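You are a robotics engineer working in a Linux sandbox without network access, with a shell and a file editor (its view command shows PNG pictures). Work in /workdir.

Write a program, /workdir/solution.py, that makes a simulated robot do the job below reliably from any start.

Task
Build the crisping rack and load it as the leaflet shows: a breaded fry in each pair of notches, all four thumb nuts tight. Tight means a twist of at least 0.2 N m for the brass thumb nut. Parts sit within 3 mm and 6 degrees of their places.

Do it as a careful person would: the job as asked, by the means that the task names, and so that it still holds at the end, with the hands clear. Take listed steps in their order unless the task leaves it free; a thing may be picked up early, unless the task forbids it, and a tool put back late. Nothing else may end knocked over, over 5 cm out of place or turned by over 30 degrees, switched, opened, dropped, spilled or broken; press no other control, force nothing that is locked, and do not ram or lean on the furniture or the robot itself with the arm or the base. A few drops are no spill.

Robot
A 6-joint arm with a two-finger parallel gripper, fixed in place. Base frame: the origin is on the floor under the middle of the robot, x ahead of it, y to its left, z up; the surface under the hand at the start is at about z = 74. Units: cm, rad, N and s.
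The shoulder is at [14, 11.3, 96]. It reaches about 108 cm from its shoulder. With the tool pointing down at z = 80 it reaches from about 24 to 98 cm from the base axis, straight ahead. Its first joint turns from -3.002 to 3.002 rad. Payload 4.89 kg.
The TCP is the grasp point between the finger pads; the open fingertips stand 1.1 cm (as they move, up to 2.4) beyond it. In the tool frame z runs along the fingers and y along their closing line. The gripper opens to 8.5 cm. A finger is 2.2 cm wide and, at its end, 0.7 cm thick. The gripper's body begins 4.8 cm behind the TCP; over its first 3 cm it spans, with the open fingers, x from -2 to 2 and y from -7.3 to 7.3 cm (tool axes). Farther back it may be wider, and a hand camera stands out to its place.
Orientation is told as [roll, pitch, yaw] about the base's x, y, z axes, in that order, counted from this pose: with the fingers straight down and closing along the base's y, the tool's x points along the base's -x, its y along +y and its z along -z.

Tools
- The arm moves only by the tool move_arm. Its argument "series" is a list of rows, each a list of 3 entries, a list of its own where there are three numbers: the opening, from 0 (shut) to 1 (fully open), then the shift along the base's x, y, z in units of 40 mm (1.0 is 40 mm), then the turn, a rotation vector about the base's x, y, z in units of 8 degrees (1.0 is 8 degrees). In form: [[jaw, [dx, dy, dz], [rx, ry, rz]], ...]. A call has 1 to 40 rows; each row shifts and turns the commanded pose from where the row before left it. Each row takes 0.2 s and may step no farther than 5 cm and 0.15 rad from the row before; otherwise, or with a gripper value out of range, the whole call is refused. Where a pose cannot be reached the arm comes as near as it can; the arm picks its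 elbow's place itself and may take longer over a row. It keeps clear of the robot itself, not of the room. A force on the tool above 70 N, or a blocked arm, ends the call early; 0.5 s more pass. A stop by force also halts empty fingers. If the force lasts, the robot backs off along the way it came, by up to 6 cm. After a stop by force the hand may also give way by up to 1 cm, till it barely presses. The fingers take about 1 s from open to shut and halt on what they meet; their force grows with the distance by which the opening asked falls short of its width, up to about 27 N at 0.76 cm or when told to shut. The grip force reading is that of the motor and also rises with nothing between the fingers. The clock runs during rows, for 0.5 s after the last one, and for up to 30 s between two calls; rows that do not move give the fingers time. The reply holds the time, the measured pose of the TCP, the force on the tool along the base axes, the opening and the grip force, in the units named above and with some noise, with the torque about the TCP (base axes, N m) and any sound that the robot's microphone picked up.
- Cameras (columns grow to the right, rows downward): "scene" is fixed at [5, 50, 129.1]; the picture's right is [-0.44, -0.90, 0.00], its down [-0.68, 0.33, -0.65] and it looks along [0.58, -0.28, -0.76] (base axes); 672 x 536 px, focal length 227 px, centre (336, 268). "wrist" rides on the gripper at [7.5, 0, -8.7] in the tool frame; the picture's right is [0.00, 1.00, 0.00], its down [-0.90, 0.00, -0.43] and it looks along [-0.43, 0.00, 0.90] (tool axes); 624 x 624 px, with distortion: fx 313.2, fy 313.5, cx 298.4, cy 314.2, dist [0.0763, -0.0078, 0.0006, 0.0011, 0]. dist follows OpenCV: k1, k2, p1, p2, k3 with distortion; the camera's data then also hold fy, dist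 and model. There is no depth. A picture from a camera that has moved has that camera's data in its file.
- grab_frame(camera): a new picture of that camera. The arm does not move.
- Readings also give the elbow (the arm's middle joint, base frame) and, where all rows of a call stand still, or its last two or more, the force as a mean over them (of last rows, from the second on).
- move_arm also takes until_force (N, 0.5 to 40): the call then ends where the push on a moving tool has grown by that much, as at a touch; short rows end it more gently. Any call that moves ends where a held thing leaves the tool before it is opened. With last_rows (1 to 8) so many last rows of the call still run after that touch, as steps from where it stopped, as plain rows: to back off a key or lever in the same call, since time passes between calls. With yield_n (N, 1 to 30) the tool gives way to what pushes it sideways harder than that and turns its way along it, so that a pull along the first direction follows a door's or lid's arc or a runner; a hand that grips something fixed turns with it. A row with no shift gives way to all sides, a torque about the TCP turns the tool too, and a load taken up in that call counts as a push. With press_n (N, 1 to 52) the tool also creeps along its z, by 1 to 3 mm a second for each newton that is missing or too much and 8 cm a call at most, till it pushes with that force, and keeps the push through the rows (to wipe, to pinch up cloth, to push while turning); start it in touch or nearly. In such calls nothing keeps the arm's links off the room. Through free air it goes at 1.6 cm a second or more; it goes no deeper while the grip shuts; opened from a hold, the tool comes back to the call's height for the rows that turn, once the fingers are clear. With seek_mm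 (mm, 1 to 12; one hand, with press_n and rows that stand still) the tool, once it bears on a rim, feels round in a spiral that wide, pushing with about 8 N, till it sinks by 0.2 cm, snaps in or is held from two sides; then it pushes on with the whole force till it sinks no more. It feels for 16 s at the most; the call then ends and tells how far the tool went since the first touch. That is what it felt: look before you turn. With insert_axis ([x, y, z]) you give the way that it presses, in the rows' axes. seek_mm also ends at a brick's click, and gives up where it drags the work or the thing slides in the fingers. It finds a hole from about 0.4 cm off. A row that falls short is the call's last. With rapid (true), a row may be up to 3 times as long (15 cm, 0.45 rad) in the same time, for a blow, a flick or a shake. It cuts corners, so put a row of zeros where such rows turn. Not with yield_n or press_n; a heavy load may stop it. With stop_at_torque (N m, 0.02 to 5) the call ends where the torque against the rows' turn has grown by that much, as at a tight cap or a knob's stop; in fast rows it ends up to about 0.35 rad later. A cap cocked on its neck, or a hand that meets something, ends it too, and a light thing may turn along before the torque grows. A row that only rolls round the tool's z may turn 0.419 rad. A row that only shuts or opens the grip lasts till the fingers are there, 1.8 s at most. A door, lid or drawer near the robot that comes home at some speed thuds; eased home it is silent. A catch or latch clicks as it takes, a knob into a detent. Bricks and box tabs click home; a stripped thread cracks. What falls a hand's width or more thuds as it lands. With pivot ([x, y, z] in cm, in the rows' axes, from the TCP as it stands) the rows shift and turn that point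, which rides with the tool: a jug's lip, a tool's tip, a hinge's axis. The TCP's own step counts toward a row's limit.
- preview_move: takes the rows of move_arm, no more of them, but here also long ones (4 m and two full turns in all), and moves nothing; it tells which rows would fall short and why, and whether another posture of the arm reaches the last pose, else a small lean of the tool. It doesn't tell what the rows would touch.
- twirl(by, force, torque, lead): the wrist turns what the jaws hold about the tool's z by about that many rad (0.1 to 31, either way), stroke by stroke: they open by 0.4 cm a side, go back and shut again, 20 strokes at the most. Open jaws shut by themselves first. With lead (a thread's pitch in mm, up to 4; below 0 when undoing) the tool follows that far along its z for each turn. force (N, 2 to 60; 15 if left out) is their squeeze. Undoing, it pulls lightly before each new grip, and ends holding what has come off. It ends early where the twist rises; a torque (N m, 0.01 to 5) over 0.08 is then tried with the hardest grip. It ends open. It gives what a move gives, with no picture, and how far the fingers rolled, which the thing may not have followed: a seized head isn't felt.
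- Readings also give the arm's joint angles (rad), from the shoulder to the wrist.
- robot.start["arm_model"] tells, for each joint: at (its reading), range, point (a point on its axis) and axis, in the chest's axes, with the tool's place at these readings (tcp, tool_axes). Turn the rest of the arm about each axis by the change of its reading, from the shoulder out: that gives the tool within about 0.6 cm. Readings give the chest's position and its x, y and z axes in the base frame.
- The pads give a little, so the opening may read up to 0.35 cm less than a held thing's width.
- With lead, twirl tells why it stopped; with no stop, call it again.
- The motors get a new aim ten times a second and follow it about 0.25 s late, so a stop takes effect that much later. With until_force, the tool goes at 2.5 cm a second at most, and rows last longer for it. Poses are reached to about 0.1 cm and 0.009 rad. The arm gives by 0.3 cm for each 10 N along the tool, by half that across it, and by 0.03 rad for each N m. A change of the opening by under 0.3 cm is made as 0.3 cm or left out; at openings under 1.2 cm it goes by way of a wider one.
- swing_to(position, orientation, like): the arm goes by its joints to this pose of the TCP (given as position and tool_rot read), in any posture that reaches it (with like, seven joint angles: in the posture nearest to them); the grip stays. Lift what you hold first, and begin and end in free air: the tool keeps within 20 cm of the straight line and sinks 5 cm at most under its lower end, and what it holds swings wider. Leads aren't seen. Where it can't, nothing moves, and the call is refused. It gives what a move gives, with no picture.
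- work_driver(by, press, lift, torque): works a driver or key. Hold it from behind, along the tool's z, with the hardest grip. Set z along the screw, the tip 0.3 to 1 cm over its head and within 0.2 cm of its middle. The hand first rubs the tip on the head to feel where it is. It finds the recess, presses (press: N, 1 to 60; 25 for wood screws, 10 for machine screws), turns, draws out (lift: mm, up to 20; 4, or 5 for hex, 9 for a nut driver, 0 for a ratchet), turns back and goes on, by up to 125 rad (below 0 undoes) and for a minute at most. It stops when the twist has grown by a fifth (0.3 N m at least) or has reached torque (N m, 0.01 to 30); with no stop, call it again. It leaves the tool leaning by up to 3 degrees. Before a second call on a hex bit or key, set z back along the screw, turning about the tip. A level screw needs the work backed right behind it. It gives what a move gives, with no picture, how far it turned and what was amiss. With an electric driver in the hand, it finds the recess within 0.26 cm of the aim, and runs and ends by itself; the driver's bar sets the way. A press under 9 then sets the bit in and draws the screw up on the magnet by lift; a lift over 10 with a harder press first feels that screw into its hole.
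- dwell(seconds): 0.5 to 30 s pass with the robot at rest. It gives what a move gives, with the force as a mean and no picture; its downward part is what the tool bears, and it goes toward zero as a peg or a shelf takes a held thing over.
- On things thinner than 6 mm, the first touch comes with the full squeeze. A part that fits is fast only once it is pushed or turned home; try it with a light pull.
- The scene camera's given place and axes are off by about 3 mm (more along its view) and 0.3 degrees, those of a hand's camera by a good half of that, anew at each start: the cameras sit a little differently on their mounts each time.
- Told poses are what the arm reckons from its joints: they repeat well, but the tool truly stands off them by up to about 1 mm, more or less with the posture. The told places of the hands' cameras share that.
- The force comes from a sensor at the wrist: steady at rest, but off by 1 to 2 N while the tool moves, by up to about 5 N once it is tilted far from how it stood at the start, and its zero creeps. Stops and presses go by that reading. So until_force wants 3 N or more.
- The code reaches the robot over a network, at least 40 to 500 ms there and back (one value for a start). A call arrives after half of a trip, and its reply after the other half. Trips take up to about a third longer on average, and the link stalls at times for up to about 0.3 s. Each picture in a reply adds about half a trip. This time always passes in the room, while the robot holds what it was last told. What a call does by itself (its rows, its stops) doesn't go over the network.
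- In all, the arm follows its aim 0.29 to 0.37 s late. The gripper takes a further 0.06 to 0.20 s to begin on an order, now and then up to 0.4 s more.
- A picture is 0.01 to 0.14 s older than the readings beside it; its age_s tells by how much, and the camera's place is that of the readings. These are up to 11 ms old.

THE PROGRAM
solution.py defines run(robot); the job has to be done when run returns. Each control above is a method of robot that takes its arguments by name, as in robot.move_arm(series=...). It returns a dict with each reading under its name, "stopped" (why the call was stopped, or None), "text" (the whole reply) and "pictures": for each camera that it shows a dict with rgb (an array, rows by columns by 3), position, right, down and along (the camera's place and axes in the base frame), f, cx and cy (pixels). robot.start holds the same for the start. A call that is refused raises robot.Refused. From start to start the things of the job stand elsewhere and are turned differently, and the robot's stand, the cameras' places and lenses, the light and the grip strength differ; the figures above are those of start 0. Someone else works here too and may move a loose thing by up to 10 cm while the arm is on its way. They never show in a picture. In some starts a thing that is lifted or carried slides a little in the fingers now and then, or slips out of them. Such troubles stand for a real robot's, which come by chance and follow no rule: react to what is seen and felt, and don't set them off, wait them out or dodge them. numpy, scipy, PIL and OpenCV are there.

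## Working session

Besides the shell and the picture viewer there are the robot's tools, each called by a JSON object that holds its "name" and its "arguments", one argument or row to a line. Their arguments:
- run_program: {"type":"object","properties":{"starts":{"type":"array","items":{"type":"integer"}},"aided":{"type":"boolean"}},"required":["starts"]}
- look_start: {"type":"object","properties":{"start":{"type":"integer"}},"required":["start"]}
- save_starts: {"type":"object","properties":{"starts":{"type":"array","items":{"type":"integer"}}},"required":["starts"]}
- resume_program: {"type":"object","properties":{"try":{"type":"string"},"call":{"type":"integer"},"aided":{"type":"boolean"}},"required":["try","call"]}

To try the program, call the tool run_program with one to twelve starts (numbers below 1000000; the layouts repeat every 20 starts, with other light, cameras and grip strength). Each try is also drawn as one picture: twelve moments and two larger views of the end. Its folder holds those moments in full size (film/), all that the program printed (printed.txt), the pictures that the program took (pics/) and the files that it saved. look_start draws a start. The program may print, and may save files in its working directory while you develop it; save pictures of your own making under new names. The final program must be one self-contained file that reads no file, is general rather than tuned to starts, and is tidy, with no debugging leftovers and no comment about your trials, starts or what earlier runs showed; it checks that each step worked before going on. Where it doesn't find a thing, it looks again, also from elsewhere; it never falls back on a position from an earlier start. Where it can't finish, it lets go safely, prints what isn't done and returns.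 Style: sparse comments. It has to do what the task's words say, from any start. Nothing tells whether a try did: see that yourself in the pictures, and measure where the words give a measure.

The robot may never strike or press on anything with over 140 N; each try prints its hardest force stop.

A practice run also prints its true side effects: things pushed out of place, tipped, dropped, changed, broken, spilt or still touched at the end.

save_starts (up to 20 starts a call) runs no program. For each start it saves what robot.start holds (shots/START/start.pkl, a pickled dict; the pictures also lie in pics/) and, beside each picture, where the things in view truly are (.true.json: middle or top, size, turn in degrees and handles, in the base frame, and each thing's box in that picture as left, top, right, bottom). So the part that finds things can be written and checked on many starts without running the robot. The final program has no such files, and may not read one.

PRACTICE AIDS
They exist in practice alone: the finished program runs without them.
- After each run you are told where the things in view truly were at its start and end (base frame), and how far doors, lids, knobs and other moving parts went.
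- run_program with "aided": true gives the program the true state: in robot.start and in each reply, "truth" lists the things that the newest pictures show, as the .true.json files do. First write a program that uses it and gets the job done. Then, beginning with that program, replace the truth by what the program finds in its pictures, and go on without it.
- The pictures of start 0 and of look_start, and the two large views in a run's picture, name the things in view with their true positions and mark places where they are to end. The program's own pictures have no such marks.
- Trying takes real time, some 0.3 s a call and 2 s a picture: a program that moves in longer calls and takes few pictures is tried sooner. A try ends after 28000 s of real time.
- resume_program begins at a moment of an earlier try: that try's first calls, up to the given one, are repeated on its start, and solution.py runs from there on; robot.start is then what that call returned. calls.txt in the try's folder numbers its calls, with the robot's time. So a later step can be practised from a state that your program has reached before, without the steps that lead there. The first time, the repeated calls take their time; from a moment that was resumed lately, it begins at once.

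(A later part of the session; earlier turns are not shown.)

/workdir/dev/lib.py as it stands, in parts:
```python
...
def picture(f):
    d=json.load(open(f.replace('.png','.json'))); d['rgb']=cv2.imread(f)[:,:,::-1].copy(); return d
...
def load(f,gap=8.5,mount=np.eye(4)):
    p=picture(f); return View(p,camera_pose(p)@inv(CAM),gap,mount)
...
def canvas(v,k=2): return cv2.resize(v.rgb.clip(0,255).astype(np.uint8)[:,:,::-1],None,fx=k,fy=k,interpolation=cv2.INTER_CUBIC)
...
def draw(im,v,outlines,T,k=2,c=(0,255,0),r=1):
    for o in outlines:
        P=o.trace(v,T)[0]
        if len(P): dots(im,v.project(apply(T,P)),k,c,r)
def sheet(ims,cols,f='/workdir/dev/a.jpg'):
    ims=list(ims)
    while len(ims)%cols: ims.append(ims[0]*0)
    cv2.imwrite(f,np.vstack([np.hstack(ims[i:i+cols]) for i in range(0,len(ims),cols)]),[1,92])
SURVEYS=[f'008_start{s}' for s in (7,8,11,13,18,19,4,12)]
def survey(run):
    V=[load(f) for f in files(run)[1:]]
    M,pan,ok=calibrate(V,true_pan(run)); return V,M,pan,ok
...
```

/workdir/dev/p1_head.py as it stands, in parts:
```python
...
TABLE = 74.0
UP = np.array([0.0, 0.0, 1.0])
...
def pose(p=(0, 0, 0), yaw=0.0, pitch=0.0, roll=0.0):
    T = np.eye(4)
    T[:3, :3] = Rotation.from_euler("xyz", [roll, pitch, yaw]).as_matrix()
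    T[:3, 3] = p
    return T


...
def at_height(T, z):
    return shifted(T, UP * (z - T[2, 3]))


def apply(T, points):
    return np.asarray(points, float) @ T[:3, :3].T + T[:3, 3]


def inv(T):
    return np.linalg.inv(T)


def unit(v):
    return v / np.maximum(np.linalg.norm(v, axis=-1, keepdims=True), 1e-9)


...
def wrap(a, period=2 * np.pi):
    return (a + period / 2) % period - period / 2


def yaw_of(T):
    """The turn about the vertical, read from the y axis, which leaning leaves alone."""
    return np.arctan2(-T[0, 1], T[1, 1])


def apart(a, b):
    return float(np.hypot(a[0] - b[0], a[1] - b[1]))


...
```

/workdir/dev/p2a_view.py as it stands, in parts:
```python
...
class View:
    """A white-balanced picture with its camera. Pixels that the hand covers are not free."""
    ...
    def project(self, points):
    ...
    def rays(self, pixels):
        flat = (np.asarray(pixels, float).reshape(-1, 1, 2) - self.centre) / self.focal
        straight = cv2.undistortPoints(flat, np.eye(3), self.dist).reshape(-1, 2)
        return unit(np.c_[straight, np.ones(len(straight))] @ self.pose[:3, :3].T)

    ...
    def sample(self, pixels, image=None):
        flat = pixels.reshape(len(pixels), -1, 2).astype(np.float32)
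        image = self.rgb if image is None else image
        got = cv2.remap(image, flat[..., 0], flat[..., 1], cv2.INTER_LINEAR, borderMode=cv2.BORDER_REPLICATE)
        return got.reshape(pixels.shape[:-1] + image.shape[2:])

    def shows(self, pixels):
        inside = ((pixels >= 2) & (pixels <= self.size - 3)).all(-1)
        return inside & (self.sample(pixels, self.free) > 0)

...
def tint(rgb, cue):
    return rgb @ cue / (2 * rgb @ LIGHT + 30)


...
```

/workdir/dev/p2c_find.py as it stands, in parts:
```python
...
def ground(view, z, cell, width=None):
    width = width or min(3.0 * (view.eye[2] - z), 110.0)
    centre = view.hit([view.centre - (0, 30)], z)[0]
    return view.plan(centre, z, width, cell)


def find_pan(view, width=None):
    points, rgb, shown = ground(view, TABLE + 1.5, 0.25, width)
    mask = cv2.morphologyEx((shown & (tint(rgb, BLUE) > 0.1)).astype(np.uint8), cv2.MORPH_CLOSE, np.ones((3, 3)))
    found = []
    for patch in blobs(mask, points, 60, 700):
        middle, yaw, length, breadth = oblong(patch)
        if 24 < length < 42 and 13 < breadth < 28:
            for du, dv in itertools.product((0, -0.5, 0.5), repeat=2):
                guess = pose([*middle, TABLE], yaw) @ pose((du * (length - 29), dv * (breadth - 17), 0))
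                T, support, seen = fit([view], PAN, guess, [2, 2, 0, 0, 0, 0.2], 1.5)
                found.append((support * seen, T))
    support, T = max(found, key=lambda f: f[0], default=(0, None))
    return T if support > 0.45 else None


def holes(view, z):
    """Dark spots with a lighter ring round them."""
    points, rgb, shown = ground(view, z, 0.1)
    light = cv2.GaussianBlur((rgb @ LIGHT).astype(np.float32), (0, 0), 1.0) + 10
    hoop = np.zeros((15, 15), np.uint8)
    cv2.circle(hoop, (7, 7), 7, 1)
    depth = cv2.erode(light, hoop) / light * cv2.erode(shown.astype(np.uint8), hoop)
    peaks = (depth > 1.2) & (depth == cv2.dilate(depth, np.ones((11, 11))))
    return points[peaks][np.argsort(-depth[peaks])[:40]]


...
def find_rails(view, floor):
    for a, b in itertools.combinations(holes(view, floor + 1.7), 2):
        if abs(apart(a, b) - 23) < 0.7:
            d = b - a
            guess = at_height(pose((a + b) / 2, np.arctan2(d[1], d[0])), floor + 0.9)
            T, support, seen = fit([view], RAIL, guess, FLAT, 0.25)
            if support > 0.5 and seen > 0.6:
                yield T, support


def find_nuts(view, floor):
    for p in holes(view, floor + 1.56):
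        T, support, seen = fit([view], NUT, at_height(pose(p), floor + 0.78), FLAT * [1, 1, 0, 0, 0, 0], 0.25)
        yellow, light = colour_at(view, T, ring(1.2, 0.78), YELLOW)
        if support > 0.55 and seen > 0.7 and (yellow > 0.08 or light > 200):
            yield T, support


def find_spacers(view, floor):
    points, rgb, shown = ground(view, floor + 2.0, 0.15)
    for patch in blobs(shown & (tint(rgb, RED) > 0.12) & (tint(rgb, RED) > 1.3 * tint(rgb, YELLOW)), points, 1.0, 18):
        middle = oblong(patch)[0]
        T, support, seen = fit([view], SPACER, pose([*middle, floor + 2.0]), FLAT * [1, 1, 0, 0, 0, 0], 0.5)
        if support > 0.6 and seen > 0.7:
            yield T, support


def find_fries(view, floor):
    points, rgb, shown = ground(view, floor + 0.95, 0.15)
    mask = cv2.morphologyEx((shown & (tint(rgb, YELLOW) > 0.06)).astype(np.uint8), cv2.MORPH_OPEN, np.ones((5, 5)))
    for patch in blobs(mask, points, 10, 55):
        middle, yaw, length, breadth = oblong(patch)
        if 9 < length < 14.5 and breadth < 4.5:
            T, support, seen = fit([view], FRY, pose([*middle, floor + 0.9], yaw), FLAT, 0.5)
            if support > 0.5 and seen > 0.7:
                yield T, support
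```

View /workdir/dev/a.jpg

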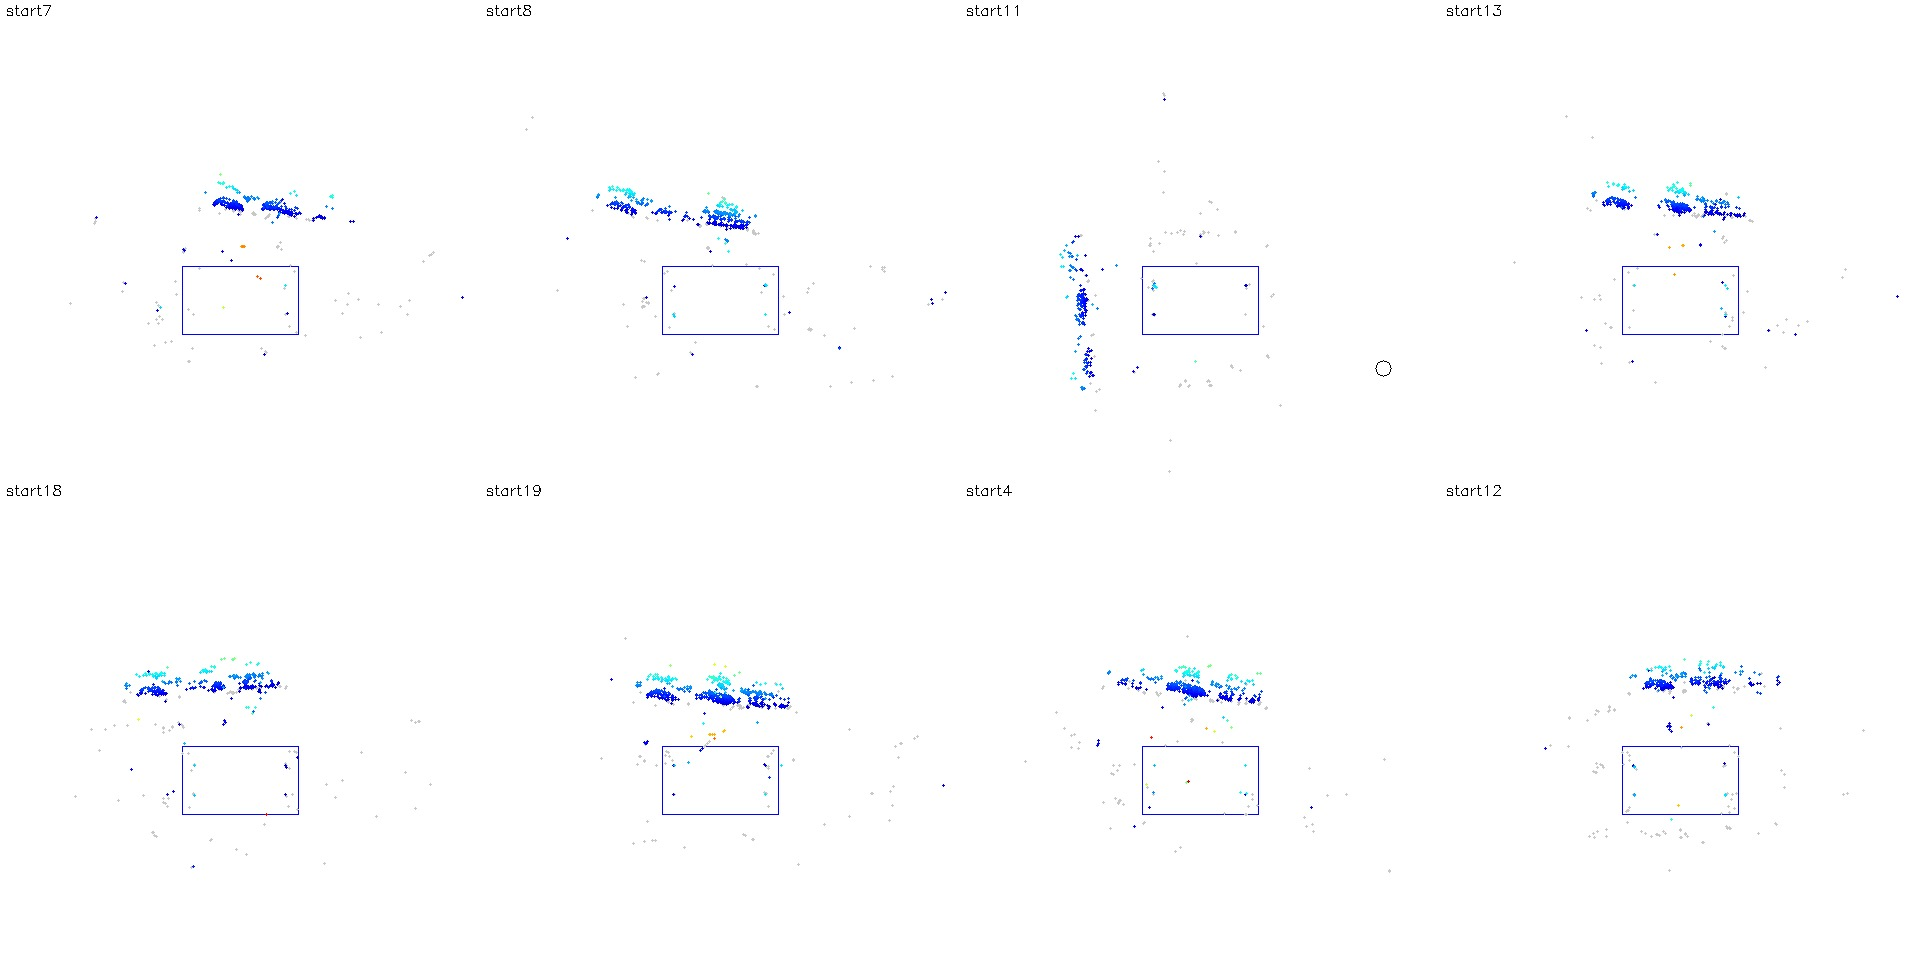

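```bash
cd /workdir; cat > dev/t10.py <<'E'
exec(open('/workdir/dev/lib.py').read())
ims=[]
for run in SURVEYS:
    V,M,pan,ok=survey(run); P=pickle.load(open(f'/tmp/cloud_{run}.pkl','rb')); P=P[P[:,2]>76]
    rng=np.random.default_rng(0); tri=P[rng.integers(len(P),size=(300,3))]
    N=unit(np.cross(tri[:,1]-tri[:,0],tri[:,2]-tri[:,0])); on=np.abs(((P[None]-tri[:,:1])*N[:,None]).sum(-1))<.3
    on&=(np.linalg.norm(N,axis=1)>.5)[:,None]
    Q=P[on[on.sum(1).argmax()]]; c=Q.mean(0); n=np.linalg.svd(Q-c,full_matrices=False)[2][2]; n*=np.sign(n[2])
    x=unit(np.cross(UP,n)); y=np.cross(n,x); o=c-y*(c[2]-74)/y[2]
    a=(Q-o)@x; print(run,len(Q),len(P),'lean',np.degrees(np.arcsin(n[2])).round(1),'x',np.percentile(a,[0,1,99,100]),'top',Q[:,2].max().round(1))
    s,t=np.meshgrid(np.arange(-35,35,.15),np.arange(40,-4,-.15)); G=o+s[...,None]*x+t[...,None]*y
    S=[]
    for v in V+[View(picture(f'runs/{run}/pics/000_scene.png'))]:
        px=v.project(G); r=v.sample(px); r[~v.shows(px)]=np.nan; S.append(r)
    im=np.nan_to_num(np.nanmedian(S,0)).clip(0,255).astype(np.uint8)[:,:,::-1].copy()
    for k in range(-30,31,10): cv2.line(im,(int((k+35)/.15),0),(int((k+35)/.15),12),(0,255,0))
    for k in range(0,40,10): cv2.line(im,(0,int((40-k)/.15)),(25,int((40-k)/.15)),(0,255,0))
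    ims.append(im)
sheet(ims,4)
E
python3 dev/t10.py 2>/dev/null
```

```text
008_start7 459 545 lean 30.0 x [-12.368  -9.699  19.042  25.362] top 87.5
008_start8 573 670 lean 29.5 x [-25.806 -23.02   12.628  13.973] top 89.5
008_start11 211 304 lean 30.8 x [-18.597 -18.591  18.429  19.64 ] top 86.0
008_start13 604 717 lean 30.7 x [-21.283 -20.935  15.705  16.707] top 89.0
008_start18 500 608 lean 30.3 x [-20.012 -19.721  16.934  18.486] top 90.1
008_start19 936 1076 lean 30.3 x [-19.703 -19.186  17.286  18.68 ] top 93.2
008_start4 751 855 lean 30.3 x [-22.289 -19.479  14.898  16.131] top 89.7
008_start12 445 586 lean 30.3 x [-12.825 -10.769  24.148  24.163] top 88.6
```

View /workdir/dev/a.jpg

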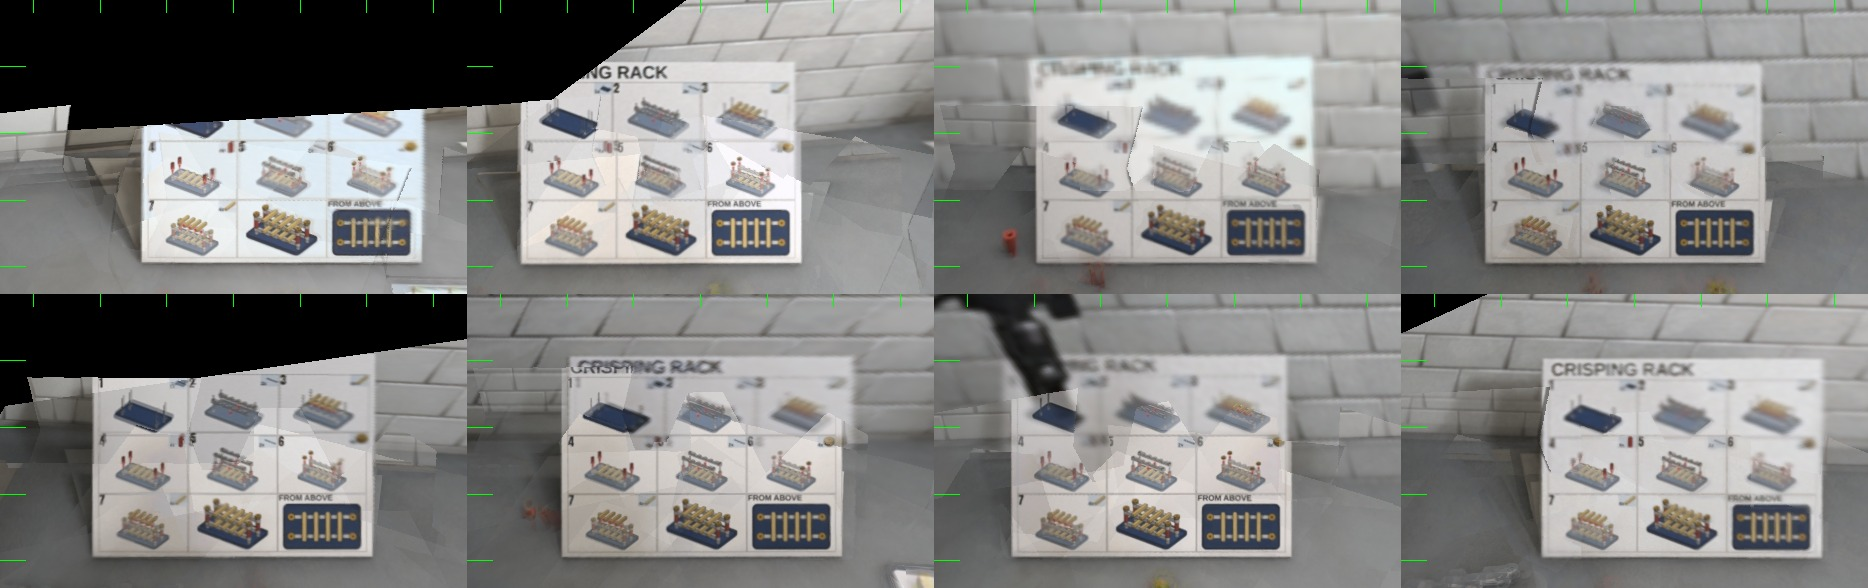

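```bash
cd /workdir; python3 - <<'E'
s=open('dev/p2c_find.py').read()
a=s.index("def find_pan"); b=s.index("def holes")
s=s[:a]+'''def find_pan(view, width=None):
    """Looks for a blue oblong of the pan's size with no blue just round it."""
    cell = 0.5
    points, rgb, shown = ground(view, TABLE + 1.6, cell, width)
    blue = (shown * np.where(tint(rgb, BLUE) > 0.08, 1, -1)).astype(np.float32)
    grid = np.stack(np.meshgrid(*[np.arange(-37, 38) * cell] * 2, [0.0]), -1)[:, :, 0]
    guesses = []
    for yaw in np.arange(0, np.pi, 0.08):
        outside = (np.abs(apply(pose(yaw=-yaw), grid)[..., :2]) - (14.5, 8.5)).max(-1)
        band = np.where(np.abs(outside) < 1.2, -np.sign(outside), 0)
        score = cv2.filter2D(blue, -1, (band - band.mean()).astype(np.float32), borderType=cv2.BORDER_CONSTANT)
        best = np.unravel_index(score.argmax(), score.shape)
        guesses.append((score[best], at_height(pose(points[best], yaw), TABLE)))
    guesses.sort(key=lambda g: -g[0])
    fits = [fit([view], PAN, T, [1, 1, 0, 0, 0, 0.1], 1.2) for _, T in guesses[:6]]
    T, support, seen = max(fits, key=lambda f: f[1] * f[2])
    return T if support > 0.55 and support * seen > 0.42 else None


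'''+s[b:]
s=s.replace("if support > 0.5 and seen > 0.6:","if support > 0.72 and seen > 0.6:")
s=s.replace("if support > 0.55 and seen > 0.7 and (yellow","if support > 0.8 and seen > 0.7 and (yellow")
s=s.replace("if support > 0.6 and seen > 0.7:","if support > 0.68 and seen > 0.7:")
s=s.replace("if support > 0.5 and seen > 0.7:","if support > 0.62 and seen > 0.8:")
s+='''

def triangulate(views):
    """Places of the features that two of these views share."""
    sift, seen = cv2.SIFT_create(1500, contrastThreshold=0.025), []
    for view in views:
        spots, marks = sift.detectAndCompute((view.rgb @ LIGHT).clip(0, 255).astype(np.uint8), view.free)
        if len(spots) > 2:
            seen.append((view.eye, view.rays([s.pt for s in spots]), marks))
    places = [np.zeros((0, 3))]
    for (a, rays_a, marks_a), (b, rays_b, marks_b) in itertools.combinations(seen, 2):
        matches = cv2.BFMatcher().knnMatch(marks_a, marks_b, 2)
        pairs = [(m.queryIdx, m.trainIdx) for m, other in matches if m.distance < 0.8 * other.distance]
        i, j = np.array(pairs, int).reshape(-1, 2).T
        u, w = rays_a[i], rays_b[j]
        n = np.cross(u, w)
        sine = np.linalg.norm(n, axis=1) + 1e-6
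        s = (np.cross(b - a, w) * n).sum(1) / sine ** 2
        places.append((a + u * s[:, None])[(sine > 0.14) & (s > 8) & (np.abs(n @ (b - a)) < 0.003 * s * sine)])
    return np.concatenate(places)


class Leaflet:
    """The board that leans on the table, as a wedge. Its frame has x along its foot and y behind it."""
    WIDTH, HEIGHT = 42.0, 30.5

    def __init__(self, points):
        middle = points.mean(0)
        normal = np.linalg.svd(points - middle, full_matrices=False)[2][2]
        normal *= np.sign(normal[2])
        self.front = unit(normal * [1, 1, 0])
        self.lean = np.arcsin(normal[2])
        foot = middle + (self.front * np.tan(self.lean) - UP) * (middle[2] - TABLE)
        self.frame = pose(foot, np.arctan2(self.front[0], -self.front[1]))
        along = apply(inv(self.frame), points)[:, 0]
        self.ends = min(along.min(), along.max() - self.WIDTH), max(along.max(), along.min() + self.WIDTH)
        top, depth = self.HEIGHT * np.cos(self.lean), self.HEIGHT * np.sin(self.lean)
        face = [(x, s * depth, s * top) for x in np.linspace(*self.ends, 40) for s in np.linspace(0, 1, 24)]
        sides = [(x, y, s * top) for x in self.ends for s in np.linspace(0, 1, 18) for y in np.arange(s * depth, depth + 8, 1.5)]
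        self.points = apply(self.frame, face + sides)

    def hides(self, p):
        x, y, z = apply(inv(self.frame), p)
        return self.ends[0] + 3 < x < self.ends[1] - 3 and y > 0


def find_leaflet(views):
    points = triangulate(views)
    points = points[points[:, 2] > TABLE + 2]
    if len(points) < 40:
        return None
    trios = points[np.random.default_rng(0).integers(len(points), size=(400, 3))]
    normals = unit(np.cross(trios[:, 1] - trios[:, 0], trios[:, 2] - trios[:, 0]))
    on = np.abs(((points - trios[:, :1]) * normals[:, None]).sum(-1)) < 0.3
    on &= (np.abs(np.abs(normals[:, 2:]) - 0.5) < 0.25)
    best = on[on.sum(1).argmax()]
    return Leaflet(points[best]) if best.sum() >= 30 else None
'''
open('dev/p2c_find.py','w').write(s)
E
cat > dev/t11.py <<'E'
exec(open('/workdir/dev/lib.py').read())
for k in range(20):
    st=pickle.load(open(f'shots/{k}/start.pkl','rb'))
    t=json.load(open(glob.glob(f'shots/{k}/pics/*scene*.true.json')[0])); t=t if isinstance(t,list) else t['things']
    p=[x for x in t if x['name']=='drip pan'][0]
    t0=time.time(); T=find_pan(View(st['pictures']['scene']),200)
    print(k,st['position'],st['tool_rot'],None if T is None else (round(apart(T[:3,3],p['centre']),2),round(np.degrees(wrap(yaw_of(T)-np.radians(p['yaw']),np.pi)),1)),round(time.time()-t0,2))
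for run in SURVEYS:
    V,M,pan,ok=survey(run); L=find_leaflet(V)
    P=[find_pan(v) for v in V]; print(run,'pan',[None if p is None else round(apart(p[:3,3],pan[:3,3]),2) for p in P],L.front,np.round(L.ends,1),round(np.degrees(L.lean)),L.hides(L.frame[:3,3]-L.front),L.hides(L.frame[:3,3]+L.front))
E
python3 dev/t11.py
```

```text
0 [60.52, -22.18, 104.12] [0.0, 0.0, 0.0] (0.39, np.float64(-0.2)) 0.37
1 [42.09, 45.89, 104.45] [0.0, 0.0, 0.0] (1.64, np.float64(0.7)) 0.37
2 [53.24, -17.55, 113.06] [0.0, -0.002, 0.0] (0.53, np.float64(0.0)) 0.37
3 [22.7, 37.24, 113.61] [0.0, 0.0, -0.002] (0.79, np.float64(-0.3)) 0.37
4 [52.65, 28.79, 103.75] [0.0, -0.002, 0.0] (0.64, np.float64(0.4)) 0.37
5 [25.89, 39.68, 109.02] [0.0, 0.0, 0.002] (1.1, np.float64(0.3)) 0.37
6 [46.32, -10.31, 107.87] [0.0, 0.0, 0.0] (1.38, np.float64(0.7)) 0.36
7 [33.71, 44.05, 106.45] [0.002, 0.0, 0.0] (0.76, np.float64(0.2)) 0.35
8 [24.66, 44.15, 112.44] [0.0, 0.0, 0.0] (0.53, np.float64(0.6)) 0.35
9 [56.03, 0.56, 104.7] [0.0, 0.0, 0.0] (0.55, np.float64(0.6)) 0.36
10 [56.27, 30.78, 105.09] [0.0, 0.0, 0.0] None 0.35
11 [36.07, 28.69, 109.57] [0.0, 0.0, 0.0] None 0.34
12 [57.12, 1.01, 110.79] [0.0, -0.002, 0.0] (0.13, np.float64(0.1)) 0.34
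13 [54.78, 11.63, 107.38] [0.0, 0.0, 0.0] (1.06, np.float64(0.7)) 0.34
14 [39.39, 34.9, 102.82] [-0.002, 0.002, -0.002] (0.88, np.float64(-0.0)) 0.35
15 [52.9, -8.81, 113.77] [0.0, 0.0, -0.002] (0.55, np.float64(0.3)) 0.35
16 [59.95, 3.15, 104.69] [0.0, -0.001, 0.0] (0.46, np.float64(0.1)) 0.34
17 [26.3, 37.7, 105.81] [0.0, 0.002, 0.0] (0.35, np.float64(-0.5)) 0.34
18 [49.69, 28.0, 111.83] [0.002, -0.002, -0.002] (0.62, np.float64(-0.0)) 0.34
19 [56.3, -26.4, 112.3] [0.0, 0.0, 0.002] (1.18, np.float64(0.3)) 0.35
008_start7 pan [0.0, 0.0, 0.0, 0.0, 0.01, 0.0, 0.01, None, 0.0] [-0.779 -0.627  0.   ] [-16.6  29.6] 30 True False
008_start8 pan [0.0, 0.0, 0.0, 0.0, 0.04, 0.39, 0.01, 0.01, 0.0] [-0.795 -0.606  0.   ] [-28.   16.2] 30 True False
008_start11 pan [0.0, 0.0, 0.0, 0.0, 0.0, 0.01, 0.0, 0.0, 0.0] [-0.678 -0.735  0.   ] [-22.4  23.4] 31 True False
008_start13 pan [0.0, 0.0, 0.0, 0.0, None, 0.01, 0.01, None, 0.0] [-0.751 -0.66   0.   ] [-25.3  20.7] 31 True False
008_start18 pan [0.0, 0.0, 0.0, 0.0, 0.01, 0.12, 0.01, None, 0.0] [-0.648 -0.761  0.   ] [-23.5  22. ] 30 True False
008_start19 pan [0.0, 0.0, 0.0, 0.0, 0.0, 0.01, 0.0, None, 0.0] [-1.     0.005  0.   ] [-23.3  22.3] 30 True False
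008_start4 pan [0.0, 0.0, 0.0, 0.0, 0.0, 0.03, 0.01, 0.0, 0.0] [-0.743 -0.669  0.   ] [-25.9  19.7] 30 True False
008_start12 pan [0.0, 0.0, 0.0, 0.0, 0.0, 0.03, 0.0, 0.0, 0.0] [-0.675 -0.738  0.   ] [-17.8  29.2] 30 True False
```

```bash
cd /workdir; cat > dev/t12.py <<'E'
exec(open('/workdir/dev/lib.py').read())
ims=[]
for k in (10,11,1,6):
    st=pickle.load(open(f'shots/{k}/start.pkl','rb'))
    t=json.load(open(glob.glob(f'shots/{k}/pics/*scene*.true.json')[0])); t=t if isinstance(t,list) else t['things']
    p=[x for x in t if x['name']=='drip pan'][0]; G=pose(p['centre'][:2]+[74],np.radians(p['yaw']))
    v=View(st['pictures']['scene']); T,s,n=fit([v],PAN,G,[1,1,0,0,0,.1],1.2); print(k,s,n,(inv(G)@T)[:3,3],v.eye,v.focal, fit([v],PAN,G,[1,1,1,0,0,.1],1.2)[1:])
    im=canvas(v,3); draw(im,v,PAN,T,3); c=(v.project(G[:3,3])*3).astype(int); im=cv2.copyMakeBorder(im,300,300,300,300,0); ims.append(im[c[1]+100:c[1]+500,c[0]+75:c[0]+525])
sheet(ims,4)
E
python3 dev/t12.py
```

```text
10 0.8375 1.0 [0.351 0.437 0.   ] [  5.  -50.  145.1] [268.5 268.5] (np.float64(0.8375), np.float64(1.0))
11 0.825 1.0 [-0.102 -0.516  0.   ] [ 22.  -65.  145.1] [257.5 257.5] (np.float64(0.8664743094059983), np.float64(1.0))
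1 0.8208333333333333 1.0 [-1.488  0.654  0.   ] [ 40.  -65.  145.1] [279.9 279.9] (np.float64(0.9583333333333334), np.float64(1.0))
6 0.8125 1.0 [1.004 0.941 0.   ] [  5.   50.  129.1] [296.1 296.1] (np.float64(0.9793035321968727), np.float64(1.0))
```

View /workdir/dev/a.jpg

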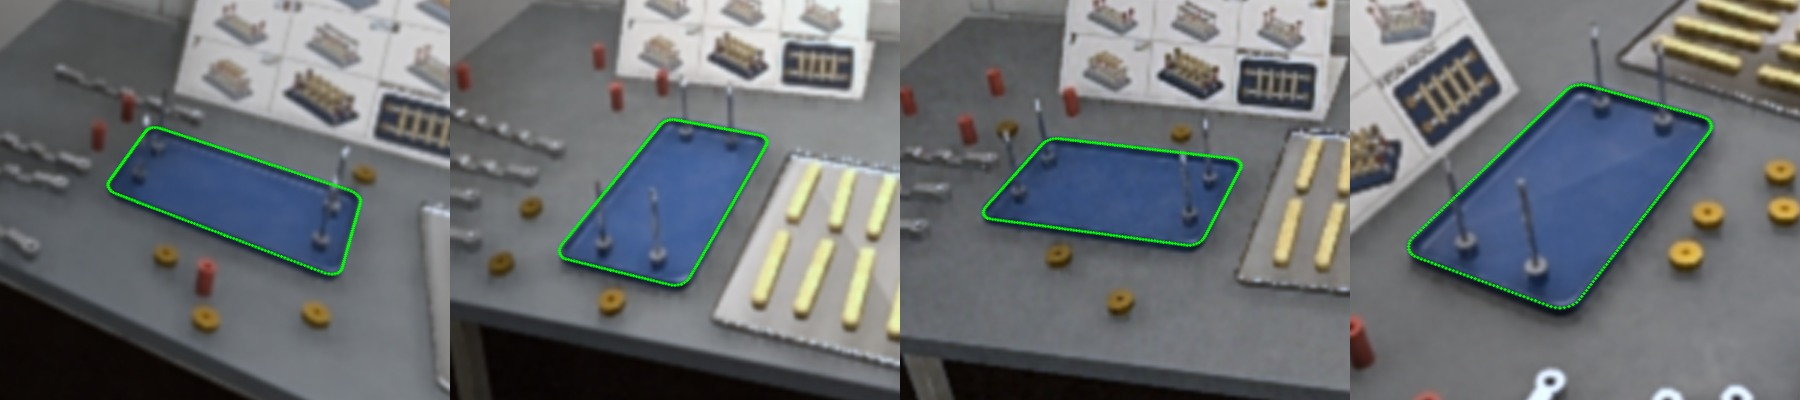

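```bash
cd /workdir; cat > dev/t12.py <<'E'
exec(open('/workdir/dev/lib.py').read())
ims=[]
for k in (10,11):
    st=pickle.load(open(f'shots/{k}/start.pkl','rb'))
    v=View(st['pictures']['scene']); points,rgb,shown=ground(v,75.6,.5,200)
    a=(rgb*shown[...,None]).clip(0,255).astype(np.uint8)[:,:,::-1]; m=np.dstack([(shown&(tint(rgb,BLUE)>.08)).astype(np.uint8)*255]*3); ims+=[a,m]
sheet(ims,4)
E
python3 dev/t12.py
```

```text
(no output)
```

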